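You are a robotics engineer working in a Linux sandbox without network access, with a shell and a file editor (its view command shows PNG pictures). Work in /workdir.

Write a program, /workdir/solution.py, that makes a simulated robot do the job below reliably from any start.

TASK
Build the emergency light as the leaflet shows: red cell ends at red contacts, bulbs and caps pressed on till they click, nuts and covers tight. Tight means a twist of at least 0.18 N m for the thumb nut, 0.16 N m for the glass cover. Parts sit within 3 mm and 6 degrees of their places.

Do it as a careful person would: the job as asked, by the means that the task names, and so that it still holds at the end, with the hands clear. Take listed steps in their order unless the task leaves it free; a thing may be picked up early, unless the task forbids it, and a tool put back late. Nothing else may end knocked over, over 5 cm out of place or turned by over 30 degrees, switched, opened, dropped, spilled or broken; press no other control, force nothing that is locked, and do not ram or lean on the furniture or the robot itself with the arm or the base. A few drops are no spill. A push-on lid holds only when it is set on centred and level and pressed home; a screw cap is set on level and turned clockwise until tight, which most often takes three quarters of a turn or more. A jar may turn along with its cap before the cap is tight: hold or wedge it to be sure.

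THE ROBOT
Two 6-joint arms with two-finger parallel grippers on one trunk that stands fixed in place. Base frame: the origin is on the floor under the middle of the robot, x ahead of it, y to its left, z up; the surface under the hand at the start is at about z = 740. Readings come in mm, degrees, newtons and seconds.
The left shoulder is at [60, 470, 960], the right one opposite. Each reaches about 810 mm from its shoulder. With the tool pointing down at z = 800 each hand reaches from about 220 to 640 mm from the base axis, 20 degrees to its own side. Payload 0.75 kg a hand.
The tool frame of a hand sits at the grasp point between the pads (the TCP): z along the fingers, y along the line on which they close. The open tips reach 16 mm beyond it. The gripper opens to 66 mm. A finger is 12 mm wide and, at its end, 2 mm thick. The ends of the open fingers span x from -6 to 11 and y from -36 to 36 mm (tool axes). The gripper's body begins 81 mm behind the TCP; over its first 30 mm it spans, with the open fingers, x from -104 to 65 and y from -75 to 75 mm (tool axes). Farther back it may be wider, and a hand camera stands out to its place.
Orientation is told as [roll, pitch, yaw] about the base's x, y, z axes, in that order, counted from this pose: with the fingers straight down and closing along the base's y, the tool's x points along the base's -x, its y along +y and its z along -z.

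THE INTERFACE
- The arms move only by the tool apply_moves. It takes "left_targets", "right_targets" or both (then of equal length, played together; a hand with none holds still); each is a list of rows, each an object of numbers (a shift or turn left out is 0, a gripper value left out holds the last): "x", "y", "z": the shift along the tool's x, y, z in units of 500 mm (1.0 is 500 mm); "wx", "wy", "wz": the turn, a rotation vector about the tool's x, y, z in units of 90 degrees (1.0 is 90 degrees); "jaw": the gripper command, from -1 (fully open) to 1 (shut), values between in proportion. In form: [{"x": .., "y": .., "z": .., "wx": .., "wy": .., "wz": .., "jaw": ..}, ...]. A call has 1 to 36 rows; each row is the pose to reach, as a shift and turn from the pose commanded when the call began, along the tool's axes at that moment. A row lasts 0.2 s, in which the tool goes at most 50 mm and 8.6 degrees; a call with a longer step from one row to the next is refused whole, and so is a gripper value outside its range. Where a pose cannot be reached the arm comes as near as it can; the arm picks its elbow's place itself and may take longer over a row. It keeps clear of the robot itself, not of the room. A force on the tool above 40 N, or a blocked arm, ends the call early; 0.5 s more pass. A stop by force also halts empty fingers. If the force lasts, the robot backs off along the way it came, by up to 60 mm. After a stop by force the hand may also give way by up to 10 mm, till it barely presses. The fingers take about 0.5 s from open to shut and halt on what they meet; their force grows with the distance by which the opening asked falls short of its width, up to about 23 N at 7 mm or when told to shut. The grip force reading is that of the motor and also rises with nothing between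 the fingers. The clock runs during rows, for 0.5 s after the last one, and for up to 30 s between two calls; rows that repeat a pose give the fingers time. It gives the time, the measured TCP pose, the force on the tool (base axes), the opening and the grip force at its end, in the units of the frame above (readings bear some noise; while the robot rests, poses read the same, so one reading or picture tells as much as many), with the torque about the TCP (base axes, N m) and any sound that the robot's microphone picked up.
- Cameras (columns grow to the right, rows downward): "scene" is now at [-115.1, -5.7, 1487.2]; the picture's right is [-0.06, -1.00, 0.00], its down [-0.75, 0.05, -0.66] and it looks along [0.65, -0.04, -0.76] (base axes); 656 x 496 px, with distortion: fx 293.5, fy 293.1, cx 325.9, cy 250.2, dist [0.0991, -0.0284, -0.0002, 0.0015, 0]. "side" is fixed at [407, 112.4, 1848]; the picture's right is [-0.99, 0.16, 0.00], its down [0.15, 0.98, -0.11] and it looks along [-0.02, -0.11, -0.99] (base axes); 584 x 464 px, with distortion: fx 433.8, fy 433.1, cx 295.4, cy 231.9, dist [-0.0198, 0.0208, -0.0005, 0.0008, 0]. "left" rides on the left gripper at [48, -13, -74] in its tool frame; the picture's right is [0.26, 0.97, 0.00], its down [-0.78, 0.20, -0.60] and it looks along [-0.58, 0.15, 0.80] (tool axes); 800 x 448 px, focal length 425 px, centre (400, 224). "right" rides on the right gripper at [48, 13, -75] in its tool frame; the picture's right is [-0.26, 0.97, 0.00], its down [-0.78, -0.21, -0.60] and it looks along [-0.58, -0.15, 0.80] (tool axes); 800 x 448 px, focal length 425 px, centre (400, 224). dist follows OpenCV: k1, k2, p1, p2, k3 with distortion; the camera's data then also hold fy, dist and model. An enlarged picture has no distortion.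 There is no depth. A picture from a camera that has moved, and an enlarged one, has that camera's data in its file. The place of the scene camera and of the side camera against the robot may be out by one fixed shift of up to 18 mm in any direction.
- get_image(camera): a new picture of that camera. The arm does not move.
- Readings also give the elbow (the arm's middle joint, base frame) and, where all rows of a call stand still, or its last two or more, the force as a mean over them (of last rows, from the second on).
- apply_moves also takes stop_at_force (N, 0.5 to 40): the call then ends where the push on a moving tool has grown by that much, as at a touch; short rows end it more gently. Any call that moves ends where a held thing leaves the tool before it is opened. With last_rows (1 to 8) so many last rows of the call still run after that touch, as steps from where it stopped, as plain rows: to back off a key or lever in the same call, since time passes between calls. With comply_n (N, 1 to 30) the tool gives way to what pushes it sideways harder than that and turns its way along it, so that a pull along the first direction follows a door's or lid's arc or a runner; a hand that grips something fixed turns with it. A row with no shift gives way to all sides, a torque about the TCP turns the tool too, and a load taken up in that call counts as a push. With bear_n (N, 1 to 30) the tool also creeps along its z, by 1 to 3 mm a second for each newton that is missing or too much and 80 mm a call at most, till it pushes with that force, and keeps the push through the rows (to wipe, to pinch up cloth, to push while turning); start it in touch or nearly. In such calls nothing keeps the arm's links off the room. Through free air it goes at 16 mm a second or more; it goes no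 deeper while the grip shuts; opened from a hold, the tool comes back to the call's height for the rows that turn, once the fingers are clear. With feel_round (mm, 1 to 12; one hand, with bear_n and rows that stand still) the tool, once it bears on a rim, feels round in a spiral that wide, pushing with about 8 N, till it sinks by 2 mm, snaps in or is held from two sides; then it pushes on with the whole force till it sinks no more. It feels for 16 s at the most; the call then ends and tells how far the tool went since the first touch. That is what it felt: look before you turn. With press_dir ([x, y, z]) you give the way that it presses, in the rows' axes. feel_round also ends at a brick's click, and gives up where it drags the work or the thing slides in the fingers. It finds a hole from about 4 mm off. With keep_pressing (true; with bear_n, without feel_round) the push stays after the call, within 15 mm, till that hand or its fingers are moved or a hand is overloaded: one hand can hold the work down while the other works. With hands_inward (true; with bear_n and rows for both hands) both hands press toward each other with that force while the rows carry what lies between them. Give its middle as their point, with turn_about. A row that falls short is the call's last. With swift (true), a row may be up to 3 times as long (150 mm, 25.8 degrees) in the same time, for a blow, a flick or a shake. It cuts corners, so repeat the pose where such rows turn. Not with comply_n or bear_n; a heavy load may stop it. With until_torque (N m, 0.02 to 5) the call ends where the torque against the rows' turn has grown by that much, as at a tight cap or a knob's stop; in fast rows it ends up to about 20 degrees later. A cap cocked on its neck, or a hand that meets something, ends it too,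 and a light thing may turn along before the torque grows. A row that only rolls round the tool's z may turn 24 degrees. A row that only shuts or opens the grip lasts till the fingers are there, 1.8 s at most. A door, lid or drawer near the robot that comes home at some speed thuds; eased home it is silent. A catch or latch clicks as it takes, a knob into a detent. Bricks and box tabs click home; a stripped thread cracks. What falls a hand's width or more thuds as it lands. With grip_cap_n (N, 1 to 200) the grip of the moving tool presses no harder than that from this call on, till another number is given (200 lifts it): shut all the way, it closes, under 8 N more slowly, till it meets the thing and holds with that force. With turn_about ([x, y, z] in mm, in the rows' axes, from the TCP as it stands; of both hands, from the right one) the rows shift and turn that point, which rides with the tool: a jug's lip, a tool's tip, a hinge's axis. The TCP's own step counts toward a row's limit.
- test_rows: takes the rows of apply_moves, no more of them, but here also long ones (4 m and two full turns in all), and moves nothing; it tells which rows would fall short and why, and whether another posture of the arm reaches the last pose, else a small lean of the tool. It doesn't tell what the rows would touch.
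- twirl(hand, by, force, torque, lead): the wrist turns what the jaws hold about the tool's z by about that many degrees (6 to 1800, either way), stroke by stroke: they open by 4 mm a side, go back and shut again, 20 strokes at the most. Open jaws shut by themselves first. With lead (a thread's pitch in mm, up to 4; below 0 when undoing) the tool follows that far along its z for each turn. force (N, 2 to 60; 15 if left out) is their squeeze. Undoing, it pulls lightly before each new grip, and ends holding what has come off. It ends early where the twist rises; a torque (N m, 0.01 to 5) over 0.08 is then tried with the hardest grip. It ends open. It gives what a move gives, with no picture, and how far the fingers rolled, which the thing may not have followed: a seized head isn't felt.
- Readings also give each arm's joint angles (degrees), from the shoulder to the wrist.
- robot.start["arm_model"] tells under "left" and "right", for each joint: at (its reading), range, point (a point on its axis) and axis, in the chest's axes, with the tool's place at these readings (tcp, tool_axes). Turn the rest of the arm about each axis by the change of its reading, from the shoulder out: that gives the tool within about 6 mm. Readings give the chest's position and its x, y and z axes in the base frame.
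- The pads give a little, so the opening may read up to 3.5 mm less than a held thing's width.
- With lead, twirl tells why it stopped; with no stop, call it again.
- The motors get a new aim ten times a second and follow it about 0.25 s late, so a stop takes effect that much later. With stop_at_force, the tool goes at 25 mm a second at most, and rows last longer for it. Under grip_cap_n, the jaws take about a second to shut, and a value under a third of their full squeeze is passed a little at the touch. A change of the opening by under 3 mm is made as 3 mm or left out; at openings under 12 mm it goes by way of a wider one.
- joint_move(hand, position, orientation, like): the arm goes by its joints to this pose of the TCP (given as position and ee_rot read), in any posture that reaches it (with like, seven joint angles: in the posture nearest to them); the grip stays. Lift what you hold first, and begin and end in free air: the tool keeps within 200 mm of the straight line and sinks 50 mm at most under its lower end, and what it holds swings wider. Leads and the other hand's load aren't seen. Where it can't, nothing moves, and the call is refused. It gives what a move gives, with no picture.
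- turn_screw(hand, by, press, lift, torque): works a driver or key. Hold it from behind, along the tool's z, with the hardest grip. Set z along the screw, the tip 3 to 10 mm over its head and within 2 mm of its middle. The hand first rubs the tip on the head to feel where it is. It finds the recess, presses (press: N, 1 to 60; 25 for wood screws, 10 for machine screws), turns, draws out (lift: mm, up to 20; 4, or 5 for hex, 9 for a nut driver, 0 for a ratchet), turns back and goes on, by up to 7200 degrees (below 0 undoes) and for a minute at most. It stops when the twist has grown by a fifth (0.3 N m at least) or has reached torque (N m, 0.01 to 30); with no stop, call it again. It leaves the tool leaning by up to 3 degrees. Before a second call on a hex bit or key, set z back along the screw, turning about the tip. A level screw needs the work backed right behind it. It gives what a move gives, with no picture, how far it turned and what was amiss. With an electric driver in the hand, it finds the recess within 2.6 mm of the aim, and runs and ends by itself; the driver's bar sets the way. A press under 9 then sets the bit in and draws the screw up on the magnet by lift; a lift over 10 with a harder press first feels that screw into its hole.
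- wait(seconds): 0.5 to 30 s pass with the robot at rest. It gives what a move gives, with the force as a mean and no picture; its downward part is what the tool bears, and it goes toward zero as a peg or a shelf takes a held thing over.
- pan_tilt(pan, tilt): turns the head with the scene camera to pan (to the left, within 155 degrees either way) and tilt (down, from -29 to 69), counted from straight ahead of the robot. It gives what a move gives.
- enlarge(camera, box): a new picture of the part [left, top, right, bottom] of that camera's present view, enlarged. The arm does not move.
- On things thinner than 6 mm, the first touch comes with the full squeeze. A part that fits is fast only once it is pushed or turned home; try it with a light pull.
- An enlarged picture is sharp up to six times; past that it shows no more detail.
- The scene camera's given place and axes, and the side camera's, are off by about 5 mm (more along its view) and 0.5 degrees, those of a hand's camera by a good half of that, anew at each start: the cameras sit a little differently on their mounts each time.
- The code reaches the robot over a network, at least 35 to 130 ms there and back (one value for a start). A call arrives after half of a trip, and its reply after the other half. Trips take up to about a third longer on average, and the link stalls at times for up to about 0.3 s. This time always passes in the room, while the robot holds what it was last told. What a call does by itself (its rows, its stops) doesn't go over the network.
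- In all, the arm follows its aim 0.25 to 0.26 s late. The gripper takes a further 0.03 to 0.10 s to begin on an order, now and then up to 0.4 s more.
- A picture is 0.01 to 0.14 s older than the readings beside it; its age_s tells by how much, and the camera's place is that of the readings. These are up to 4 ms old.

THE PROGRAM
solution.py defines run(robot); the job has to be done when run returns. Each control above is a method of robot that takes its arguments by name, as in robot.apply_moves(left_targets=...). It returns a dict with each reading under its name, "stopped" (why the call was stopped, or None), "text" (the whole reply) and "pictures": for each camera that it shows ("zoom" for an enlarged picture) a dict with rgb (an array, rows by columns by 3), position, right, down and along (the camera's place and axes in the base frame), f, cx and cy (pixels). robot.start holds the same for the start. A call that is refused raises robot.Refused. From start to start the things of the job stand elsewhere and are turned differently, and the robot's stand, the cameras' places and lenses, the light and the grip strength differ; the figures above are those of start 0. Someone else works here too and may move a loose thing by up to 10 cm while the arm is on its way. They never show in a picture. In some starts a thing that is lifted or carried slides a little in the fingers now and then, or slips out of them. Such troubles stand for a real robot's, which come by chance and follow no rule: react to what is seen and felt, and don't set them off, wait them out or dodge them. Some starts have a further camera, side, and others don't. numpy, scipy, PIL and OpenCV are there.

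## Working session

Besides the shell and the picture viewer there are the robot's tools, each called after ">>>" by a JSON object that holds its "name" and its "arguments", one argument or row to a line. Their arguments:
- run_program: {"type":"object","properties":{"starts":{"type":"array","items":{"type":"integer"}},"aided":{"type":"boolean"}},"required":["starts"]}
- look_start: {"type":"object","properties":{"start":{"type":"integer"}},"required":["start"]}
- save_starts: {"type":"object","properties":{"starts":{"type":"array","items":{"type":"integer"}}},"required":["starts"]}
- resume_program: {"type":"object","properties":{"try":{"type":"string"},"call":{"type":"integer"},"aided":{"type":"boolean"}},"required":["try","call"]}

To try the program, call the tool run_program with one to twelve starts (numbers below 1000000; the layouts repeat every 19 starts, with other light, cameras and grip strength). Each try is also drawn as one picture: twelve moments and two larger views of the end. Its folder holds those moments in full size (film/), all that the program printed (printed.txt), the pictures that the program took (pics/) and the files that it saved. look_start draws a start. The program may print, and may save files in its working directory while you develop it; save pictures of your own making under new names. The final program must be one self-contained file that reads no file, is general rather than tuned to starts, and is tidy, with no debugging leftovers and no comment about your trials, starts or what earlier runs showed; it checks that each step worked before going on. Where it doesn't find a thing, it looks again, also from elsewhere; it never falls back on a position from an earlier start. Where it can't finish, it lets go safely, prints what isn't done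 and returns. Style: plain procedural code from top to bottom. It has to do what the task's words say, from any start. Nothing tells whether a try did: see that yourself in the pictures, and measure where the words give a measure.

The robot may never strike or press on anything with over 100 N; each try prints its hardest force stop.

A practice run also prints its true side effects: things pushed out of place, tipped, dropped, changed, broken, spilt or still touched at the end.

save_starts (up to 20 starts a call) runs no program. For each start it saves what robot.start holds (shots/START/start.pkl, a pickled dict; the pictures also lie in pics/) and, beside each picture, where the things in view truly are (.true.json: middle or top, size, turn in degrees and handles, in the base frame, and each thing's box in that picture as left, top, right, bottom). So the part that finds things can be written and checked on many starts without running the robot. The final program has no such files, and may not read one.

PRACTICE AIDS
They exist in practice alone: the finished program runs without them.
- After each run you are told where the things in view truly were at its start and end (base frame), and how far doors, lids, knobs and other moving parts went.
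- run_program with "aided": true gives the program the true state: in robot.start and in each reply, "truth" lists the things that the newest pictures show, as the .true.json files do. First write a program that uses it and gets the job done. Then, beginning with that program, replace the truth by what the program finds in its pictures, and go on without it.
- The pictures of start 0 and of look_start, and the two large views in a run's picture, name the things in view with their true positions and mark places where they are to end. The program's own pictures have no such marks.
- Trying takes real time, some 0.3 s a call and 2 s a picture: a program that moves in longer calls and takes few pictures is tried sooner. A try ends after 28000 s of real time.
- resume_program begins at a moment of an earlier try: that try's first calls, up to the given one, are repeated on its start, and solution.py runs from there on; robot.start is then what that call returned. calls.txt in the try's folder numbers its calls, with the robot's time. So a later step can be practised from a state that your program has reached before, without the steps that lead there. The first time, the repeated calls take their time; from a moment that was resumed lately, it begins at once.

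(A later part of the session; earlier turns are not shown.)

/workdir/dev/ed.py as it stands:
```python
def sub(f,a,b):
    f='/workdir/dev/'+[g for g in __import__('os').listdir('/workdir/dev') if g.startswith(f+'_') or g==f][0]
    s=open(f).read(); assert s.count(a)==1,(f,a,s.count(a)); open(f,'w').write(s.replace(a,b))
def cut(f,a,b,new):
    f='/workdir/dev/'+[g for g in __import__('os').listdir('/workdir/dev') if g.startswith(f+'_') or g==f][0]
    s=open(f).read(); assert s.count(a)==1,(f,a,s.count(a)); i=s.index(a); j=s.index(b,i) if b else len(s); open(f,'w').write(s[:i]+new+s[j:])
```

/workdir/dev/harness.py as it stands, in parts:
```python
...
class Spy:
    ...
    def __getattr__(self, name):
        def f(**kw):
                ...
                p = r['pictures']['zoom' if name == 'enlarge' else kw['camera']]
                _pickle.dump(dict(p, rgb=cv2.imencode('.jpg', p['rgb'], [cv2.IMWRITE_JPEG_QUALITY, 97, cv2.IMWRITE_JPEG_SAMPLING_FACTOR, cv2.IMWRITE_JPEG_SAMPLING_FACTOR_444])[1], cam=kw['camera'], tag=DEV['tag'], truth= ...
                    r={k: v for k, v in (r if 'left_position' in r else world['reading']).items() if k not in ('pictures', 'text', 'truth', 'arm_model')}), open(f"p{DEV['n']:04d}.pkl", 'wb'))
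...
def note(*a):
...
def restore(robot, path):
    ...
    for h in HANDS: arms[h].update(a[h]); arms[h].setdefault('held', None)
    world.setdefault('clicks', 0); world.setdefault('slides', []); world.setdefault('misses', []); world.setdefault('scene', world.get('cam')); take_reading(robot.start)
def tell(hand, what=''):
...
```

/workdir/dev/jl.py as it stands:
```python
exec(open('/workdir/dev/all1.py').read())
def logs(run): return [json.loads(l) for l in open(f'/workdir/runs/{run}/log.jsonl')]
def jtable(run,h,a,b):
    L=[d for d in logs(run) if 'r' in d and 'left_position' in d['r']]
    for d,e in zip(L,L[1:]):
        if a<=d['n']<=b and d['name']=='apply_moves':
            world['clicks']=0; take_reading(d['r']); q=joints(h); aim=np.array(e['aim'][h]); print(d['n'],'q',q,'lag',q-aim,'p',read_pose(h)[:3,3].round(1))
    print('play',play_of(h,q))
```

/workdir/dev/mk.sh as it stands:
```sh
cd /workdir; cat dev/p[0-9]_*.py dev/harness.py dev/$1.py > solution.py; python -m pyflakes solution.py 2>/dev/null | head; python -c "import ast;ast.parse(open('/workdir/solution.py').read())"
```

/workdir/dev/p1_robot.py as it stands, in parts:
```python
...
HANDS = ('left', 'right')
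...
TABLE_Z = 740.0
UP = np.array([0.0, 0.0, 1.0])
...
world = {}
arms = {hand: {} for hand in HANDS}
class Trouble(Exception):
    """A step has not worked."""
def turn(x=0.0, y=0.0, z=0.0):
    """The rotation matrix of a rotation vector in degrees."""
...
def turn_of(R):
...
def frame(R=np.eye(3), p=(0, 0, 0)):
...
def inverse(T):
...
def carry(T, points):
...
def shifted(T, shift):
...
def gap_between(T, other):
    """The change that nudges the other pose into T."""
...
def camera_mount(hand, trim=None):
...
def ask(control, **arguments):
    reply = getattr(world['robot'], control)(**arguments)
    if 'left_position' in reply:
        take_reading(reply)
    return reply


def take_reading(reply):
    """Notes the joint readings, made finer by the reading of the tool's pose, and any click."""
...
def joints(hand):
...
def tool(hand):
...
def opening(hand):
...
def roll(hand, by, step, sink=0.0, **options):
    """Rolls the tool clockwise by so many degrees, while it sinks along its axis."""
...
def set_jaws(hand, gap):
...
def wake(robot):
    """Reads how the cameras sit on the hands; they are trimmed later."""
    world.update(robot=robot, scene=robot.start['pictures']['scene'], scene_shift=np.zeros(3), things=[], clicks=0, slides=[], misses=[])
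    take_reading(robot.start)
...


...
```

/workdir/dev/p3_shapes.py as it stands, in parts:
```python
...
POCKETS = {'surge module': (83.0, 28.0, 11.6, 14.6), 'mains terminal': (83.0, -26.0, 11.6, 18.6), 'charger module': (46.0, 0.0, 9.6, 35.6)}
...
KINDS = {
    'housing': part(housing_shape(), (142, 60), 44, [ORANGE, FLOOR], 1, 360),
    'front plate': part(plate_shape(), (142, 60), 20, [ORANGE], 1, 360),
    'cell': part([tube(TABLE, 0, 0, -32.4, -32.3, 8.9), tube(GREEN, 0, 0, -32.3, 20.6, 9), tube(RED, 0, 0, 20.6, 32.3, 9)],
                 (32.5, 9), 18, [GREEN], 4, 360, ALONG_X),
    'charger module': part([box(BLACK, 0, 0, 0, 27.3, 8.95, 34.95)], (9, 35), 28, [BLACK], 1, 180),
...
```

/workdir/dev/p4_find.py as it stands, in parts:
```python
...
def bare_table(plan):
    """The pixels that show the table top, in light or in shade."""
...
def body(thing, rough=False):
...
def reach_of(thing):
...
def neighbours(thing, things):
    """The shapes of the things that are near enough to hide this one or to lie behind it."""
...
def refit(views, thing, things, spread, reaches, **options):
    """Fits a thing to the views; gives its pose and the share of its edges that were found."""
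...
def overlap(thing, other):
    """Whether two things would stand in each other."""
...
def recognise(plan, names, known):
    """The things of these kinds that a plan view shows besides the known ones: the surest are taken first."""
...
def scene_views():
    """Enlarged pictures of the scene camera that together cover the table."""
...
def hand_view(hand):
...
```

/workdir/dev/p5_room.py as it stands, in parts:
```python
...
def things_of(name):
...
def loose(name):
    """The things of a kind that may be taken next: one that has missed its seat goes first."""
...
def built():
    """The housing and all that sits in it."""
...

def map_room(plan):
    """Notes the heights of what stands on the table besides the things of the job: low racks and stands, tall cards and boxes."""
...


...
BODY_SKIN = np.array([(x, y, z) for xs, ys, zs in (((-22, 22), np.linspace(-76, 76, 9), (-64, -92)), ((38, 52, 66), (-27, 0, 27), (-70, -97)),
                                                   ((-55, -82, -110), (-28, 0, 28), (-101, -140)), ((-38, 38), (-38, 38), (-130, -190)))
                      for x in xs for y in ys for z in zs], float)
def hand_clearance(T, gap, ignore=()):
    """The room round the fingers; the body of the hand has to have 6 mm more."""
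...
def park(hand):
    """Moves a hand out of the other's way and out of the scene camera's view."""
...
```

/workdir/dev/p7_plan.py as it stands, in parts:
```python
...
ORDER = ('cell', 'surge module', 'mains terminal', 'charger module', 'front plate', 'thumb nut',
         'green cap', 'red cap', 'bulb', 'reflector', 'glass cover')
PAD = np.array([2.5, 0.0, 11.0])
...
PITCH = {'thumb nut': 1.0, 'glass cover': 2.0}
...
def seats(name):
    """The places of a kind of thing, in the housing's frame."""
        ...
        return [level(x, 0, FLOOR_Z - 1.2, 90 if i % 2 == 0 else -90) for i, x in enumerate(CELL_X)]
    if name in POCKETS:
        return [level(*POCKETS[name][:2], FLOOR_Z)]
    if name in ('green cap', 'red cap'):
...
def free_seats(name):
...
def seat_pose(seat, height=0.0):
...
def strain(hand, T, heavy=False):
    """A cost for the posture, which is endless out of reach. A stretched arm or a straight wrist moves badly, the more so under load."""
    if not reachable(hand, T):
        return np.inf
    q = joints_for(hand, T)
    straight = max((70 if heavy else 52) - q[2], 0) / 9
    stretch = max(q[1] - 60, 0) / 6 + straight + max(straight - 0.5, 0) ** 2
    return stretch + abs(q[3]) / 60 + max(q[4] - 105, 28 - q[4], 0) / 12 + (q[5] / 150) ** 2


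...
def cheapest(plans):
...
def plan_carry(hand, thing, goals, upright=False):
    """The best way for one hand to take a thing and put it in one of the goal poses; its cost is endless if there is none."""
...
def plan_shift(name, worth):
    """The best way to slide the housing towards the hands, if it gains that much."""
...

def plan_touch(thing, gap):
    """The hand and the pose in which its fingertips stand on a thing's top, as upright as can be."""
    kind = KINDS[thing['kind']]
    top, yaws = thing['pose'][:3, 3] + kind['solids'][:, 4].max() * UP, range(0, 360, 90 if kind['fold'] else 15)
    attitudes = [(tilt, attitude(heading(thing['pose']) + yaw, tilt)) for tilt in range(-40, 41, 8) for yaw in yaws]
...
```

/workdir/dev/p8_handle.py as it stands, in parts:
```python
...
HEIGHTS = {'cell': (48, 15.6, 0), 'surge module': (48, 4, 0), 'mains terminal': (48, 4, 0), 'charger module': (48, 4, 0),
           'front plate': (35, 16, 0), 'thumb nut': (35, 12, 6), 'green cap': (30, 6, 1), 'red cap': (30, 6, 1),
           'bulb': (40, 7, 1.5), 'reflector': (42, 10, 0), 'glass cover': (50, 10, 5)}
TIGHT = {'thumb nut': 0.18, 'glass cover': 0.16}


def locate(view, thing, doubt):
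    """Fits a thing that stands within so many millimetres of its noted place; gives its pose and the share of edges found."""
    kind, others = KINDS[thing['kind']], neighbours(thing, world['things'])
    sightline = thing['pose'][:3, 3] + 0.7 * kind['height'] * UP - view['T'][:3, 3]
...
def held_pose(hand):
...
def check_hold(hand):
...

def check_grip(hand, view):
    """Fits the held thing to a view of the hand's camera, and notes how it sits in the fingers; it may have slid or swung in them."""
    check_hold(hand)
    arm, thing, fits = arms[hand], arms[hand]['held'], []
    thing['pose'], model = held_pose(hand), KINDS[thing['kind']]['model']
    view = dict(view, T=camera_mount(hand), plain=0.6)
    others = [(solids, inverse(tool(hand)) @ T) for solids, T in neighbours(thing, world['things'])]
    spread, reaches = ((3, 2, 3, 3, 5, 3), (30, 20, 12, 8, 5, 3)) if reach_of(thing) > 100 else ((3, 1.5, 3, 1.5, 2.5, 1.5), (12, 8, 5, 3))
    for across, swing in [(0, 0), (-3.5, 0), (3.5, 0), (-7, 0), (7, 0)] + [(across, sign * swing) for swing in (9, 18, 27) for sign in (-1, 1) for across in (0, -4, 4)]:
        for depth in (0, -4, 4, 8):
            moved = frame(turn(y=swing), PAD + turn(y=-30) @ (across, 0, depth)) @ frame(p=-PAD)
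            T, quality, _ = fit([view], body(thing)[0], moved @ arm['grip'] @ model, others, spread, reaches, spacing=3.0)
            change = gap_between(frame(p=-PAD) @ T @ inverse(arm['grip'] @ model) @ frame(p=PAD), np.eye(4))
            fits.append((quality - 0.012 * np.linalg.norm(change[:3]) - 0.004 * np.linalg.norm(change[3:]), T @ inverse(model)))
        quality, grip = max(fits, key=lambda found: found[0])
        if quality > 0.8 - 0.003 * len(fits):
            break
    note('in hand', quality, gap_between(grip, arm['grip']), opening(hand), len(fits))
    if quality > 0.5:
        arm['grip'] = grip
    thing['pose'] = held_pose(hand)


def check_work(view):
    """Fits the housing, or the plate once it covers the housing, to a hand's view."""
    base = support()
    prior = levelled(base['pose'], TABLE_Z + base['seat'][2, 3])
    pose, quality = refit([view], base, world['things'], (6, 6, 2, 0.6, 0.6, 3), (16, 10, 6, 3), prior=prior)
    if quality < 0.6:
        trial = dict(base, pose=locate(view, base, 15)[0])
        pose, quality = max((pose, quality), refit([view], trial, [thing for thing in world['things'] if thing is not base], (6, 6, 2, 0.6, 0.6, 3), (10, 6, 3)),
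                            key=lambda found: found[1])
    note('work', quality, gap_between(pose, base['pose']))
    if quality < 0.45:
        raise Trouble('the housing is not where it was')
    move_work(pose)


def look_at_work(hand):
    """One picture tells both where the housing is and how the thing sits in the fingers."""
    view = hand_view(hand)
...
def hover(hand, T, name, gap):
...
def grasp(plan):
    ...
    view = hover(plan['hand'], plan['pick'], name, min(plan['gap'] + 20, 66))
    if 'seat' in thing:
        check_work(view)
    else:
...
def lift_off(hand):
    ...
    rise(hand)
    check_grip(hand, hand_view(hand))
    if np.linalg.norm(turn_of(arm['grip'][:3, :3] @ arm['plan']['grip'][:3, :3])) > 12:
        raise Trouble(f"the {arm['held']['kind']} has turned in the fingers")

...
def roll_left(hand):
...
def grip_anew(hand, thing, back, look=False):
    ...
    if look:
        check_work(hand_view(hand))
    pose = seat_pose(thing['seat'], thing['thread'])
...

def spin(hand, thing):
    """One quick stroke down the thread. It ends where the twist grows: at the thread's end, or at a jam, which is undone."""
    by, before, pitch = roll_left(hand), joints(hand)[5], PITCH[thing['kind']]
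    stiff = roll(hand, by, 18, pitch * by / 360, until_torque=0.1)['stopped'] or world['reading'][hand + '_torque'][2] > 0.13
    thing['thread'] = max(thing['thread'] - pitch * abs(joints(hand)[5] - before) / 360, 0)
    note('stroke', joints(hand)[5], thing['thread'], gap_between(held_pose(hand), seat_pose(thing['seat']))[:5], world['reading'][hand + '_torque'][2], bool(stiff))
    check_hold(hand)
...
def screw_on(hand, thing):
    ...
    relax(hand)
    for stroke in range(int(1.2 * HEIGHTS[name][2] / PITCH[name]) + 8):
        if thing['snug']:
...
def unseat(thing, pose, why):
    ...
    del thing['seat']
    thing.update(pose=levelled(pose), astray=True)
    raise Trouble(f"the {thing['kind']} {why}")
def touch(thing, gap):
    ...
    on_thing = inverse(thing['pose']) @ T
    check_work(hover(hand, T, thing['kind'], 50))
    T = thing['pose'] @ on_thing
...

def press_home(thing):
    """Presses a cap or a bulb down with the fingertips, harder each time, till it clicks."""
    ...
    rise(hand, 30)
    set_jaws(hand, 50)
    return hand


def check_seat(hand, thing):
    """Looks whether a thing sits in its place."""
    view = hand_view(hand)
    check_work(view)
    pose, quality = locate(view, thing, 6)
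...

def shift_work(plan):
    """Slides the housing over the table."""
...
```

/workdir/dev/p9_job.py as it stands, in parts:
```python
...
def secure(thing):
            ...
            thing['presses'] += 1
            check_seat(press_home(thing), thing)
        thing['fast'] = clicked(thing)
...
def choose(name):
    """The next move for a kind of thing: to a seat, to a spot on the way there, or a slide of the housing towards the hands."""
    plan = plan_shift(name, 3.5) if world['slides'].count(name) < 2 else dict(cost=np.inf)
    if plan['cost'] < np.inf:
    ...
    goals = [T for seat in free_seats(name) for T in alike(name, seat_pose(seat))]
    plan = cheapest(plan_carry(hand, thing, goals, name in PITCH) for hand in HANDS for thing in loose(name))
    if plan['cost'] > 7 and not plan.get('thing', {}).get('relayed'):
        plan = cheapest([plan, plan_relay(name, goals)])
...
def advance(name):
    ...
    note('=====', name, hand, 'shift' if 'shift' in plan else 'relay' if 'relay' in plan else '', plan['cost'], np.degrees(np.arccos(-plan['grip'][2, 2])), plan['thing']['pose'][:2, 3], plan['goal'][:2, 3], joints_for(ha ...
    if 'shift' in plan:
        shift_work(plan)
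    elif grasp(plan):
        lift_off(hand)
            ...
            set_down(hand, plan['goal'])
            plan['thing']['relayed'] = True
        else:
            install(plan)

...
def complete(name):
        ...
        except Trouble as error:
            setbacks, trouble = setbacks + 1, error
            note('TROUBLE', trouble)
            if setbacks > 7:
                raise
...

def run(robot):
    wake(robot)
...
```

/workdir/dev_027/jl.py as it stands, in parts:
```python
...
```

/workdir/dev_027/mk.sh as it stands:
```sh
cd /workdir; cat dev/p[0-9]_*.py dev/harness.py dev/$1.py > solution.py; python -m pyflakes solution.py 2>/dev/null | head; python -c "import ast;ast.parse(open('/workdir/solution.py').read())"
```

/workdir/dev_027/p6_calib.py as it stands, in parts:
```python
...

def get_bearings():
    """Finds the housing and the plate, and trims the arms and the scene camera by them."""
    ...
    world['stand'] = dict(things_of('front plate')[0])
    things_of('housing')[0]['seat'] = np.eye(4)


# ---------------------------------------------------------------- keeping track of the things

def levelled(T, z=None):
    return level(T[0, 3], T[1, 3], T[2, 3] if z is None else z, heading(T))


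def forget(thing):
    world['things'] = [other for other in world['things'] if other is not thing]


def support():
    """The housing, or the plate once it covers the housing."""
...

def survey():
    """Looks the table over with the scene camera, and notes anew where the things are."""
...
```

```bash
cd /workdir; python - <<'E'
exec(open('/workdir/dev/jl.py').read())
jtable('034_start22','right',486,492); jtable('034_start25','left',116,121)
for run,a,b,h in (('034_start22',486,492,'right'),('034_start25',116,121,'left')):
  for d in logs(run):
    if a<=d['n']<=b and d['name']=='apply_moves': print(d['n'],d['r'][h+'_wrist_force'],d['r']['stopped'],d['r']['text'].split('\n')[0][:100])
for d in logs('034_start28'):
    if d.get('r',{}).get('stopped') and 'torque' not in d['r']['stopped']: print(d['n'],d['tag'],d['r']['stopped'][:90])
E
grep -h STOP runs/034*/notes.txt | cut -c1-150; grep -c tow runs/034*/notes.txt; grep -h 'shift\|towed' runs/034*/notes.txt | cut -c1-130
```

```text
487 q [  41.05    5.04  148.14   12.72   30.81 -144.49] lag [ 0.    0.12  0.   -0.08  0.13  0.12] p [ 203.  -315.5  787.7]
488 q [  41.05    5.71  148.3    13.09   30.02 -144.6 ] lag [ 0.    0.12  0.   -0.07  0.13  0.  ] p [ 202.7 -315.8  784.8]
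489 q [  41.05    5.78  148.35   13.13   29.93 -144.57] lag [0.   0.12 0.   0.   0.   0.  ] p [ 202.4 -316.   784.5]
490 q [  41.05    5.75  148.39   13.13   29.91 -144.58] lag [0.   0.12 0.   0.   0.   0.  ] p [ 202.3 -316.1  784.5]
491 q [  41.06    5.78  148.39   13.11   29.92 -144.57] lag [0.   0.12 0.   0.   0.   0.  ] p [ 202.2 -316.2  784.4]
492 q [  41.09    5.78  148.38   13.14   29.92 -144.56] lag [0.   0.12 0.   0.   0.   0.  ] p [ 202.1 -316.   784.4]
play (array([-0.15,  0.12,  0.  , -0.1 , -0.24, -0.15]), array([0.15, 0.81, 0.37, 0.1 , 0.16, 0.15]))
117 q [ 11.25  59.99  45.96  19.24  70.08 -73.91] lag [-0.09  0.33  0.87  0.08  0.16  0.15] p [631.3 293.3 786.9]
118 q [ 10.81  59.94  46.59  19.25  69.43 -74.6 ] lag [0.13 0.33 0.12 0.07 0.08 0.09] p [632.  298.  784.2]
119 q [ 10.82  61.89  45.82  19.49  68.4  -74.78] lag [-0.02  0.33  0.8  -0.09  0.16  0.15] p [633.  297.4 768.5]
120 q [ 10.99  62.03  46.22  19.44  67.3  -74.78] lag [ 0.02  0.33  0.03 -0.1   0.08  0.15] p [634.  296.1 765.1]
121 q [ 10.95  62.42  46.16  19.51  68.68 -74.9 ] lag [ 0.15  0.43  0.22 -0.09 -0.16  0.13] p [628.3 296.7 761.2]
play (array([-0.15,  0.33,  0.  , -0.1 , -0.24, -0.15]), array([0.15, 2.3 , 0.88, 0.1 , 0.16, 0.15]))
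487 [2.4, 0.9, 4.8] None time: 847.8
488 [1.3, 0.2, 4.2] None time: 848.5
489 [2.9, 1.9, 4.5] None time: 849.3
490 [1.4, 1.5, 4.8] None time: 850.0
491 [1.3, 0.7, 4.2] None time: 850.8
492 [1.8, 1.0, 4.7] None time: 851.6
117 [-23.2, 4.3, 3.4] None time: 204.0
118 [8.3, -1.8, 3.0] None time: 204.9
119 [-22.5, 4.7, 2.8] None time: 205.9
120 [3.7, -0.2, 4.1] None time: 206.8
121 [-9.5, 2.6, 3.2] None time: 207.8
625 reflector stopped in row 2 (right hand): the force on the tool passed its limit at 40 N (the reading
626 reflector stopped in row 6 (right hand): the force on the tool passed its limit at 40 N (the reading
627 reflector stopped in row 6 (right hand): the force on the tool passed its limit at 40 N (the reading
628 reflector stopped in row 6 (right hand): the force on the tool passed its limit at 40 N (the reading
629 reflector stopped in row 6 (right hand): the force on the tool passed its limit at 40 N (the reading
631 reflector stopped in row 2 (right hand): the force on the tool passed its limit at 40 N (the reading
runs/034_start22/notes.txt:20
runs/034_start25/notes.txt:15
runs/034_start27/notes.txt:16
runs/034_start28/notes.txt:36
runs/034_start30/notes.txt:30
runs/034_start39/notes.txt:12
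52 t122 ===== cell left shift 1.56 8.00 [419.3 -50.5] [409.3 29.5] [49.1 34.0 95.9 9.3 41.9 -48.0]
69 t153 towed [-4.5 -6.5 2.0 0.2 -0.9 -1.7]
464 t818 ===== green cap right shift 5.73 24.00 [397.6 23.2] [377.6 -46.8] [60.3 38.9 84.6 -26.1 46.9 83.9]
479 t835 towed [-4.8 6.1 1.2 0.3 -0.0 0.7]
53 t122 ===== cell left shift 0.68 0.00 [516.9 119.1] [476.9 159.1] [39.9 38.3 86.7 3.3 56.4 -49.0]
65 t147 towed [2.8 -7.3 0.7 -0.3 0.2 -2.5]
390 t587 ===== thumb nut left shift 0.28 0.00 [476.3 151.6] [466.3 201.6] [31.9 38.3 82.3 3.4 60.8 28.2]
404 t602 towed [-2.8 -2.5 0.7 -0.7 0.6 0.1]
46 t116 ===== cell right shift 0.89 0.00 [466.4 -25.2] [406.4 -5.2] [55.5 41.3 81.3 -1.8 58.4 -32.5]
58 t141 towed [3.7 -2.2 0.5 -0.3 -0.1 -2.0]
62 t145 ===== cell left shift 1.09 0.00 [420.4 -20.4] [430.4 39.6] [47.4 39.3 85.2 -2.6 56.3 -58.0]
76 t169 towed [-4.3 -2.4 1.1 -0.4 0.1 -1.7]
47 t126 ===== cell left shift 1.77 8.00 [519.4 28.8] [489.4 8.8] [42.3 45.3 72.9 10.2 59.2 -50.4]
57 t149 towed [0.7 1.2 -0.6 0.1 0.2 1.7]
123 t226 ===== cell right shift 2.84 8.00 [498.0 17.7] [498.0 -42.3] [39.9 43.4 77.2 8.9 55.4 -61.9]
138 t251 towed [-6.5 6.8 1.8 0.5 -0.1 1.6]
405 t702 ===== thumb nut right shift 4.05 24.00 [489.7 -33.8] [459.7 -53.8] [52.0 43.4 75.8 -22.4 44.9 56.2]
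418 t726 towed [1.0 1.9 0.6 0.2 0.1 0.2]
617 t1027 ===== reflector right shift 10.66 0.00 [460.1 -52.1] [500.1 -182.1] [33.2 45.0 69.5 0.8 65.7 23.2]
640 t1066 towed [-1.9 4.1 2.6 0.5 0.2 -0.9]
52 t117 ===== cell left shift 2.38 16.00 [465.8 -51.6] [435.8 -1.6] [49.1 37.8 89.4 12.4 42.1 -51.9]
62 t141 towed [-1.0 -6.6 0.1 -0.4 0.3 -0.7]
575 t998 ===== green cap right shift 4.53 24.00 [428.7 -9.5] [428.7 -49.5] [56.7 43.9 75.5 -28.6 50.9 72.3]
588 t1012 towed [-3.9 2.4 0.2 -0.5 0.2 0.2]
710 t1152 ===== reflector right shift 6.89 0.00 [427.0 -47.0] [447.0 -147.0] [41.0 41.1 77.6 -2.4 62.2 -138.7]
731 t1185 towed [-2.5 4.2 1.9 0.7 -0.6 -0.3]
53 t120 ===== cell left shift 0.80 0.00 [478.2 44.1] [438.2 84.1] [47.9 38.2 87.2 -0.4 54.9 -42.0]
65 t145 towed [-0.0 -3.4 0.5 -0.1 0.2 -1.4]
457 t701 ===== green cap left shift 1.12 8.00 [443.9 77.7] [423.9 117.7] [46.3 38.0 83.2 -7.8 54.0 51.9]
469 t722 towed [-1.9 -6.0 -0.3 -0.6 0.0 -0.3]
```

```bash
cd /workdir; awk '$1>=617 && $1<=645' runs/034_start28/notes.txt | cut -d' ' -f1,3- | cut -c1-120;  python - <<'E'
exec(open('/workdir/dev/jl.py').read())
jtable('034_start28','right',622,633)
p=load('/workdir/runs/034_start22/p0486.pkl'); n,w,a=pickle.load(open('/workdir/runs/034_start22/state_green.pkl','rb')); world.update(w); handview(p)
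for d in logs('034_start22'):
    if d['n'] in (488,492,535,536): 
        take_reading(d['r']); T=tool('right'); B=carry(T,BODY_SKIN); print(d['n'],joints('right'),T[:3,3],hand_clearance(T,30,things_of('green cap')),B[B[:,0].argsort()[:4]].round().tolist(),[l for l in d['r']['text'].split('\n') if 'reach' in l])
E
```

```text
617 work 0.88 [0.2 0.2 -0.1 -0.0 0.1 0.0]
617 seen bulb 0.72 [-0.3 0.2 0.2 0.0 0.0 -0.0]
617 CHECKPOINT reflector
617 ===== reflector right shift 10.66 0.00 [460.1 -52.1] [500.1 -182.1] [33.2 45.0 69.5 0.8 65.7 23.2]
618 route 1 11.66
620 work 0.84 [0.7 -0.3 0.9 -0.0 -0.1 -0.0]
623 closed 23.80 24 [1.2 -0.7 -0.3 -0.1 0.2 -0.1] 30.60
624 tow [39.3 -129.3 0.0] 5.00 [19.0 32.5 -9.3] [-0.1 0.5 -0.2 0.1] False
625 tow [40.6 -124.7 0.0] 5.63 [-9.3 -10.6 -1.9] [0.0 0.6 -0.3 0.1] True
626 tow [40.8 -122.7 -0.0] 6.83 [-15.2 -17.8 -2.3] [0.1 0.4 0.4 0.2] True
627 tow [40.0 -116.7 -0.0] 7.23 [-8.5 -8.1 -1.8] [0.2 0.4 0.5 0.2] True
628 tow [39.3 -111.0 -0.0] 7.68 [-5.5 -7.7 -1.0] [0.3 0.2 0.6 -0.0] True
629 tow [37.6 -103.6 -0.0] 7.76 [-9.2 -10.0 -1.2] [0.6 0.2 0.6 -0.3] True
630 tow [35.9 -96.1 -0.0] 7.82 [14.7 29.2 -14.1] [0.4 0.2 0.7 -0.3] False
631 tow [32.5 -87.2 -0.0] 7.51 [-11.1 -11.4 -1.2] [0.8 0.2 0.6 -0.6] True
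632 tow [30.4 -81.9 -0.0] 7.98 [14.3 23.6 -13.8] [0.8 0.2 0.6 -0.7] False
633 tow [21.5 -65.3 -0.0] 6.48 [12.9 23.5 -15.2] [0.7 0.4 0.6 -0.6] False
634 tow [20.1 -58.1 -0.0] 6.61 [16.0 25.9 -15.2] [0.7 0.4 0.4 -0.4] False
635 tow [18.7 -52.2 -0.0] 7.00 [12.6 23.0 -12.3] [1.0 0.4 0.6 -0.6] False
636 tow [15.8 -43.0 -0.0] 6.67 [13.9 24.2 -12.1] [0.8 0.4 0.6 -0.7] False
637 tow [13.1 -34.1 -0.0] 6.42 [16.8 24.3 -15.7] [1.3 0.4 0.3 -0.7] False
638 tow [10.8 -27.3 -0.0] 6.58 [16.0 22.8 -18.2] [1.3 0.4 0.3 -0.7] False
639 tow [7.8 -18.4 -0.0] 6.31 [17.2 20.2 -19.2] [1.4 0.3 0.4 -0.8] False
640 tow [4.6 -10.6 -0.0] 6.21 [9.1 20.6 -9.9] [1.7 0.5 0.3 -0.7] False
640 towed [-1.9 4.1 2.6 0.5 0.2 -0.9]
644 work 0.71 [2.2 -3.4 -0.2 0.0 0.1 -0.1]
644 ===== reflector right  0.19 0.00 [537.5 -354.9] [491.8 -120.0] [39.2 50.2 55.8 0.8 74.0 0.2]
644 route 3 19.73
622 q [46.04 58.35 43.3   0.88 78.66 36.13] lag [-0.15  0.4   0.    0.1   0.16 -0.15] p [460.  -50.8 806.5]
623 q [46.1  58.32 43.47  0.76 78.27 36.32] lag [-0.09  0.38  0.17 -0.02 -0.22  0.04] p [460.4 -50.2 805.9]
624 q [45.79 56.4  47.29  0.99 75.89 35.83] lag [ 4.1   2.19  0.79  0.95 -1.43  0.53] p [459.1 -54.9 805.8]
625 q [45.67 55.76 48.51  0.99 75.17 35.71] lag [0. 0. 0. 0. 0. 0.] p [458.9 -56.9 805.9]
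626 q [45.07 55.35 49.3   1.36 75.46 34.92] lag [0. 0. 0. 0. 0. 0.] p [459.7 -62.8 806. ]
627 q [44.59 54.33 51.3   1.42 74.46 34.46] lag [0. 0. 0. 0. 0. 0.] p [460.5 -68.5 806.1]
628 q [43.95 53.46 52.98  1.38 73.89 34.03] lag [0. 0. 0. 0. 0. 0.] p [462.2 -75.9 806.2]
629 q [43.27 52.45 54.91  1.39 73.01 33.63] lag [0. 0. 0. 0. 0. 0.] p [464.  -83.4 806.5]
630 q [42.35 51.61 56.58  1.41 72.26 32.71] lag [ 5.34  2.77 -0.74  1.75  0.05  0.12] p [467.5 -92.3 806.3]
631 q [41.82 51.03 57.63  1.35 71.71 32.45] lag [0. 0. 0. 0. 0. 0.] p [469.6 -97.5 806.7]
632 q [39.92 50.07 59.52  1.31 70.84 30.65] lag [ 4.5   2.49 -0.31  1.68 -0.11 -0.47] p [ 478.6 -114.1  806.7]
633 q [39.18 49.1  61.41  1.51 69.71 29.73] lag [ 4.6   2.5  -0.27  1.68 -0.16  0.53] p [ 480.1 -121.3  806.6]
play (array([-0.15,  0.3 ,  0.  , -0.1 , -0.24, -0.15]), array([0.15, 2.13, 0.84, 0.1 , 0.16, 0.15]))
488 [  41.05    5.71  148.3    13.09   30.02 -144.6 ] [ 197.77 -320.02  784.82] 24 [[103.0, -348.0, 900.0], [103.0, -320.0, 900.0], [103.0, -292.0, 900.0], [108.0, -348.0, 938.0]] ["right hand out of reach, approached as far as the arm can: row 1 (row 1: the arm would meet the robot's body; short by 5.0 mm and 0.0 degrees)"]
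492 [  41.09    5.78  148.38   13.14   29.92 -144.56] [ 197.22 -320.28  784.38] 24 [[102.0, -348.0, 900.0], [102.0, -320.0, 900.0], [102.0, -292.0, 900.0], [107.0, -348.0, 938.0]] ["right hand out of reach, approached as far as the arm can: row 1 (row 1: the arm would meet the robot's body; short by 12.0 mm and 0.0 degrees)"]
535 [  41.21   11.59  148.57   15.25   23.65 -147.18] [ 198.16 -319.19  761.38] 4.290692026397778 [[102.0, -292.0, 876.0], [102.0, -320.0, 876.0], [103.0, -348.0, 876.0], [108.0, -292.0, 915.0]] []
536 [  41.22   11.65  148.6    15.31   23.63 -147.21] [ 197.87 -319.33  761.15] 4.0653211614052225 [[102.0, -292.0, 876.0], [102.0, -320.0, 876.0], [102.0, -348.0, 876.0], [107.0, -292.0, 915.0]] []
```

```bash
cd /workdir; python - <<'E'
exec(open('/workdir/dev/ed.py').read())
cut('p8','def check_grip(','def look_at_work(','''def check_grip(hand, view):
    """Fits the held thing to a view of the hand's camera, and notes how it sits in the fingers; it may have slid or swung in them.

    Gives the share of its edges that were found.
    """
    check_hold(hand)
    arm, thing, fits = arms[hand], arms[hand]['held'], []
    thing['pose'], model = held_pose(hand), KINDS[thing['kind']]['model']
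    view = dict(view, T=camera_mount(hand), plain=0.6)
    others = [(solids, inverse(tool(hand)) @ T) for solids, T in neighbours(thing, world['things'])]
    spread, reaches = ((3, 2, 3, 3, 5, 3), (30, 20, 12, 8, 5, 3)) if reach_of(thing) > 100 else ((3, 1.5, 3, 1.5, 2.5, 1.5), (12, 8, 5, 3))
    over_ring = thing['kind'].endswith('cap') and overlap(thing, support())
    for across, swing in SLIPS[:1] if over_ring else SLIPS:
        for depth in (0,) if over_ring else (0, -4, 4, 8):
            moved = frame(turn(y=swing), PAD + turn(y=-30) @ (across, 0, depth)) @ frame(p=-PAD)
            T, quality, _ = fit([view], body(thing)[0], moved @ arm['grip'] @ model, others, spread, reaches, spacing=3.0)
            change = gap_between(frame(p=-PAD) @ T @ inverse(arm['grip'] @ model) @ frame(p=PAD), np.eye(4))
            fits.append((quality - 0.012 * np.linalg.norm(change[:3]) - 0.004 * np.linalg.norm(change[3:]), T @ inverse(model)))
        quality, grip = max(fits, key=lambda found: found[0])
        if quality > 0.8 - 0.003 * len(fits):
            break
    note('in hand', quality, gap_between(grip, arm['grip']), opening(hand), len(fits))
    if quality > 0.5:
        arm['grip'] = grip
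    thing['pose'] = held_pose(hand)
    return quality


def check_work(hand, view):
    """Fits the housing, or the plate once it covers the housing, to a hand's view. It may have turned under the hand."""
    base = support()
    prior = levelled(base['pose'], TABLE_Z + base['seat'][2, 3])
    pose, quality = refit([view], base, world['things'], (6, 6, 2, 0.6, 0.6, 3), (16, 10, 6, 3), prior=prior)
    if quality < 0.6:
        pose, quality = max((pose, quality), find_work(view, tool(hand)[:3, 3], range(-20, 21, 4), 50), key=lambda found: found[1])
    note('work', quality, gap_between(pose, base['pose']))
    if quality < 0.45:
        raise Trouble('the housing is not where it was')
    move_work(pose)


''')
sub('p8',"TIGHT = {'thumb nut': 0.18, 'glass cover': 0.16}\n","""TIGHT = {'thumb nut': 0.18, 'glass cover': 0.16}
# How far a thing may seem to lie beside or above its seat, and how much of its edges has to show there.
LEEWAY = {'cell': (4, 4, 0.8), 'front plate': (4, 3.5, 0.6), 'reflector': (2.5, 2, 0.65)}
# Ways in which a thing may have moved in the fingers: millimetres across the camera's view, and degrees of swing.
SLIPS = [(across, 0) for across in (0, -3.5, 3.5, -7, 7)] + [(across, swing) for swing in (9, -9, 18, -18, 27, -27) for across in (0, -4, 4)]
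""")
s=open('dev/p8_handle.py').read()
s=s.replace("check_work(view)","check_work(hand, view)").replace("check_work(hand_view(hand))","check_work(hand, hand_view(hand))").replace("check_work(hover(hand,","check_work(hand, hover(hand,")
s=s.replace("""    if 'seat' in thing:
        check_work(hand, view)""","""    if 'seat' in thing:
        check_work(plan['hand'], view)""")
open('dev/p8_handle.py','w').write(s)
sub('p8',"""    check_grip(hand, hand_view(hand))
    if np.linalg.norm(turn_of(arm['grip'][:3, :3] @ arm['plan']['grip'][:3, :3])) > 12:
        raise""","""    askew = check_grip(hand, hand_view(hand)) < 0.4 or np.linalg.norm(turn_of(arm['grip'][:3, :3] @ arm['plan']['grip'][:3, :3])) > 12
    if askew and 'relay' not in arm['plan']:
        raise""")
cut('p8','def spin(','    thing[\'thread\'] = max','''def spin(hand, thing):
    """One stroke down the thread, slow near its end. It ends where the twist grows: at the thread's end, or at a jam, which is undone."""
    before, pitch = joints(hand)[5], PITCH[thing['kind']]
    by, step = (roll_left(hand), 18) if thing['thread'] > pitch + 0.5 else (min(roll_left(hand), 210), 6)
    stiff = roll(hand, by, step, pitch * by / 360, until_torque=0.1)['stopped'] or world['reading'][hand + '_torque'][2] > 0.13
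''')
sub('p8',"range(int(1.2 * HEIGHTS[name][2] / PITCH[name]) + 8)","range(int(1.2 * HEIGHTS[name][2] / PITCH[name]) + 10)")
cut('p8','def check_seat(','def shift_work(','''def check_seat(hand, thing, view):
    """Looks whether a thing sits in its place; if it doesn't, gives the pose in which it seems to lie."""
    if thing is not support():
        check_work(hand, view)
    pose, quality = locate(view, thing, 6)
    miss, (beside, above, share) = gap_between(pose, thing['pose']), LEEWAY[thing['kind']]
    note('seen', thing['kind'], quality, miss)
    thing['sure'] = quality > share and np.linalg.norm(miss[:2]) < beside and miss[2] < above and np.linalg.norm(miss[3:]) < 4
    return pose


''')
sub('p9',"""    check_seat(hand, thing)


def secure""","""    if name in LEEWAY:
        check_seat(hand, thing, hand_view(hand))


def secure""")
sub('p9',"""    if name in POCKETS:
        hand, height""","""    if name in LEEWAY:
        hand, T = plan_touch(thing, 50)
        pose = check_seat(hand, thing, hover(hand, T, name, 50))
        if not thing['sure']:
            unseat(thing, pose, 'does not sit in its place')
    elif name in POCKETS:
        hand, height""")
sub('p9',"check_seat(press_home(thing), thing)","press_home(thing)")
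sub('p8',"""    set_jaws(hand, 50)
    return hand
""","")
sub('p7',"thing['pose'][:3, 3] + kind['solids'][:, 4].max() * UP","thing['pose'][:3, 3] + top_of(kind) * UP")
sub('p7',"def plan_touch(","""def top_of(kind):
    return min(kind['solids'][:, 4].max(), kind['height'] + 1)


def plan_touch(""")
sub('p9',"""    plan = cheapest(plan_carry(hand, thing, goals, name in PITCH) for hand in HANDS for thing in loose(name))
""","""    plan = cheapest(plan_carry(hand, thing, goals, name in PITCH) for hand in HANDS for thing in loose(name) if 'astray' not in thing)
""")
sub('p9',"""    if 'shift' in plan:
        shift_work(plan)
""","""    if name == 'front plate' and 'shift' not in plan and 'relay' not in plan:
        check_work(hand, hover(hand, plan['goal'] @ plan['grip'], name, 50))
        plan['goal'] = seat_pose(seats(name)[0])
    if 'shift' in plan:
        shift_work(plan)
""")
sub('p9',"""            plan['thing']['relayed'] = True
""","""            plan['thing']['relayed'] = True
            plan['thing'].pop('astray', None)
""")
sub('p9',"""            setbacks, trouble = setbacks + 1, error
""","""            setbacks, trouble = setbacks + 1, error
            world['failed'] += [tool(hand) for hand in HANDS]
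""")
sub('p9',"plan = plan_shift(name, 3.5) if world['slides'].count(name) < 2 else","plan = plan_shift(name, 3.5) if world['slides'].count(name) < 2 and 'astray' not in loose(name)[0] else")
sub('p1',"slides=[], misses=[])","slides=[], misses=[], failed=[])")
sub('p7',"""    return stretch + abs(q[3]) / 60 + max(q[4] - 105, 28 - q[4], 0) / 12 + (q[5] / 150) ** 2
""","""    near_trunk = max(150 - carry(T, (-110, 0, -120))[0], 0) / 30
    tried = sum(np.linalg.norm(T[:2, 3] - other[:2, 3]) < 25 and np.sum(T[:3, :3] * other[:3, :3]) > 2.9 for other in world['failed'])
    return stretch + abs(q[3]) / 60 + max(q[4] - 105, 28 - q[4], 0) / 12 + (q[5] / 150) ** 2 + near_trunk + tried
""")
sub('p7','"""A cost for the posture, which is endless out of reach. A stretched arm or a straight wrist moves badly, the more so under load."""','''"""A cost for the posture, which is endless out of reach.

    A stretched arm or a straight wrist moves badly, the more so under load. A pose in which a step has failed is shunned too.
    """''')
cut('p6','def survey():','    map_room(plan)','''def find_work(view, pivot, yaws, doubt):
    """Searches a view for the support, turned about a point and shifted by up to so many pixels; gives its pose and the share of edges."""
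    base, start, tries, fits = support(), support()['pose'], [], []
    for yaw in yaws:
        move_work(frame(turn(z=yaw), pivot) @ frame(p=-pivot) @ start)
        tries.append(shift_search(view, *body(base), neighbours(base, built()), doubt, doubt / 18, 140))
    for _, pose in sorted(tries, key=lambda found: -found[0])[:3]:
        move_work(pose)
        fits.append(refit([view], base, built(), (6, 6, 2, 0.6, 0.6, 3), (10, 7, 5, 3)))
    move_work(start)
    return max(fits, key=lambda found: found[1])


def gone(plan, thing):
    """Whether a plan view shows bare table where a thing was."""
    column, row = project(plan, thing['pose'][:3, 3]).astype(int)
    return 0 <= row < plan['seen'].shape[0] and 0 <= column < plan['seen'].shape[1] and bare_table(plan)[row, column]


def survey():
    """Looks the table over with the scene camera, and notes anew where the things are."""
    for hand in HANDS:
        park(hand)
    plan, base = table_plan(scene_views()), support()
    _, quality = refit([plan], base, built(), (3, 3, 3, 0.3, 0.3, 1), (4, 3))
    note('survey work', quality)
    if quality < 0.6:
        pose, better = max((find_work(plan, base['pose'][:3, 3], range(-60, 61, 5), doubt) for doubt in (45, 110)), key=lambda found: found[1])
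        note('refound', better, gap_between(pose, base['pose']))
        if better > quality + 0.1:
            move_work(levelled(pose, TABLE_Z + base['seat'][2, 3]))
    earlier = [thing for thing in world['things'] if 'seat' not in thing and 'astray' not in thing]
    known = [thing for thing in world['things'] if 'seat' in thing or 'astray' in thing]
    world['things'] = known + recognise(plan, KINDS, known)
    for thing in earlier:
        if not gone(plan, thing) and len(things_of(thing['kind'])) < KINDS[thing['kind']]['count']:
            if not any(overlap(thing, other) for other in world['things'] if 'seat' not in other):
                world['things'].append(thing)
''')
sub('harness.py',"truth=r.get('truth'), arms","truth=r.get('truth'), things=world.get('things'), arms")
sub('harness.py',"world.setdefault('misses', []);","world.setdefault('misses', []); world.setdefault('failed', []);")
E
sh dev/mk.sh full; grep -n "check_work(" dev/p*_*.py | cut -c1-140
```

```text
dev/p8_handle.py:73:def check_work(hand, view):
dev/p8_handle.py:91:        check_work(hand, view)
dev/p8_handle.py:128:        check_work(plan['hand'], view)
dev/p8_handle.py:226:        check_work(hand, hand_view(hand))
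dev/p8_handle.py:294:    check_work(hand, hover(hand, T, thing['kind'], 50))
dev/p8_handle.py:323:        check_work(hand, view)
dev/p8_handle.py:339:        check_work(hand, hand_view(hand))
dev/p9_job.py:72:        check_work(hand, hover(hand, plan['goal'] @ plan['grip'], name, 50))
```

```bash
cd /workdir; export OMP_NUM_THREADS=1 OPENBLAS_NUM_THREADS=1; python - <<'E'
exec(open('/workdir/dev/ed.py').read())
sub('p8',"'front plate': (4, 3.5, 0.6)","'front plate': (15, 5.5, 0.6)")
sub('p6',"if better > quality + 0.1:","if better > max(quality + 0.1, 0.5):")
sub('p9',"""    plan = cheapest(plan_carry(hand, thing, goals, name in PITCH) for hand in HANDS for thing in loose(name) if 'astray' not in thing)
""","""    plan = cheapest(plan_carry(hand, thing, goals, name in PITCH) for hand in HANDS for thing in loose(name))
    plan['cost'] += 8 * astray
""")
sub('p9',"""    plan = plan_shift(name, 3.5) if world['slides'].count(name) < 2 and 'astray' not in loose(name)[0] else""","""    astray = 'astray' in loose(name)[0]
    plan = plan_shift(name, 3.5) if world['slides'].count(name) < 2 and not astray else""")
sub('p9',"if name == 'front plate' and 'shift' not in plan and 'relay' not in plan:","if name == 'front plate' and not {'shift', 'relay', 'astray'} & {*plan, *plan['thing']}:")
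sub('p8',"thing.update(pose=levelled(pose), astray=True)","thing.update(pose=levelled(pose), astray=True, relayed=False)")
E
python - <<'E'
exec(open('/workdir/dev/t30.py').read().split("if __name__")[0])
def note(*a): print(*a)
for run,st,a,b in (('034_start22','thumb',325,332),('034_start39','glass',779,786)):
    _,w,_=pickle.load(open(f'/workdir/runs/{run}/state_{st}.pkl','rb')); world.update(w)
    P=[load(f) for f in sorted(glob.glob(f'/workdir/runs/{run}/p*.pkl')) if a<=int(f[-8:-4])<=b]
    V=sceneviews(P)
    for v in V: v['T']=shifted(v['T'],world['scene_shift'])
    plan=table_plan(V); base=support()
    if st=='glass':
        s=max(seats('glass cover'),key=lambda s:seat_pose(s)[1,3]); world['things'].append(dict(kind='glass cover',seat=s,pose=seat_pose(s)))
    for doubt in (45,110):
        t=time.time(); pose,q=find_work(plan,base['pose'][:3,3],range(-60,61,5),doubt); print(run,doubt,q,gap_between(pose,base['pose']),time.time()-t)
p=load('/workdir/runs/034_start39/p0776.pkl'); v=handview(p); t=time.time(); check_work(p['cam'],v); print(time.time()-t)
E
```

```text
034_start22 45 0.9251497005988024 [-3.16  4.6  -0.38 -0.25  0.23  2.87] 1.3942348957061768
034_start22 110 0.923943661971831 [-3.42  4.6  -0.12 -0.12  0.26  3.05] 1.4051854610443115
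034_start39 45 0.6171875 [-7.23 -2.41 -0.14 -0.17 -0.14 -3.81] 1.4395089149475098
034_start39 110 0.576271186440678 [-7.26 -2.31 -0.05 -0.13 -0.12 -3.83] 1.5811278820037842
work 0.38181818181818183 [-7.54 -2.64 -0.16 -0.13 -0.12 -3.91]Traceback (most recent call last):
  File "<stdin>", line 13, in <module>
  File "/workdir/dev/p8_handle.py", line 82, in check_work
    raise Trouble('the housing is not where it was')
Trouble: the housing is not where it was
```

```bash
cd /workdir; export OMP_NUM_THREADS=1 OPENBLAS_NUM_THREADS=1; grep '===== glass' runs/034_start39/notes.txt | cut -c1-100; python - <<'E'
exec(open('/workdir/dev/t30.py').read().split("if __name__")[0])
def note(*a): print(*a)
_,w,_=pickle.load(open(f'/workdir/runs/034_start39/state_glass.pkl','rb')); world.update(w)
s=min(seats('glass cover'),key=lambda s:seat_pose(s)[1,3]); world['things'].append(dict(kind='glass cover',seat=s,pose=seat_pose(s)))
p=load('/workdir/runs/034_start39/p0776.pkl'); v=handview(p); t=time.time(); check_work(p['cam'],v); print(time.time()-t)
E
```

```text
719 t1076 ===== glass cover right relay 3.67 0.00 [494.8 -170.5] [240.0 50.0] [70.3 52.9 60.6 1.5 65
736 t1102 ===== glass cover left  0.36 0.00 [242.1 48.1] [424.3 49.8] [49.1 50.4 55.7 -0.4 74.5 5.3]
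803 t1214 ===== glass cover right relay 4.15 8.00 [584.1 -200.9] [240.0 50.0] [68.0 50.4 65.8 9.9 60
820 t1242 ===== glass cover left  0.36 0.00 [241.7 50.7] [417.9 171.5] [39.8 32.5 89.5 -0.3 58.3 7.0
work 0.9459459459459459 [-7.54 -2.63 -0.15 -0.13 -0.11 -3.91]
1.026534080505371
```

```bash
cd /workdir; python - <<'E'
exec(open('/workdir/dev/ed.py').read())
sub('p1',"""    reply = getattr(world['robot'], control)(**arguments)
""","""    try:
        reply = getattr(world['robot'], control)(**arguments)
    except world['robot'].Refused as refusal:
        raise Trouble(f'the robot refused a call ({refusal})')
""")
sub('p6','def get_bearings():','def trim_all():')
sub('p6',"""    things_of('housing')[0]['seat'] = np.eye(4)
""","""    things_of('housing')[0]['seat'] = np.eye(4)


def get_bearings():
    \"\"\"Trims the robot; if that fails, it turns its head and looks again.\"\"\"
    for pan in (12, -12):
        try:
            return trim_all()
        except Trouble as trouble:
            print(f'Trying again: {trouble}.')
            ask('pan_tilt', pan=pan, tilt=48)
            world['scene'] = ask('get_image', camera='scene')['pictures']['scene']
    trim_all()
""")
cut('p9','def run(robot):',None,'''def withdraw():
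    """Lets go of everything and moves the hands clear."""
    for _ in range(4):
        try:
            free_hands()
            for hand in HANDS:
                park(hand)
            return
        except Trouble as trouble:
            print(f'Withdrawing: {trouble}.')


def run(robot):
    wake(robot)
    try:
        get_bearings()
        for name in ORDER:
            if name in ('cell', 'thumb nut'):
                survey()
            complete(name)
        print('The emergency light is built.')
    except Trouble as trouble:
        missing = [name for name in ORDER if free_seats(name) or unsure(name)]
        print(f"Stopped: {trouble}. Not done: {', '.join(missing)}.")
    withdraw()
''')
E
sh dev/mk.sh full
```

```text
(no output)
```

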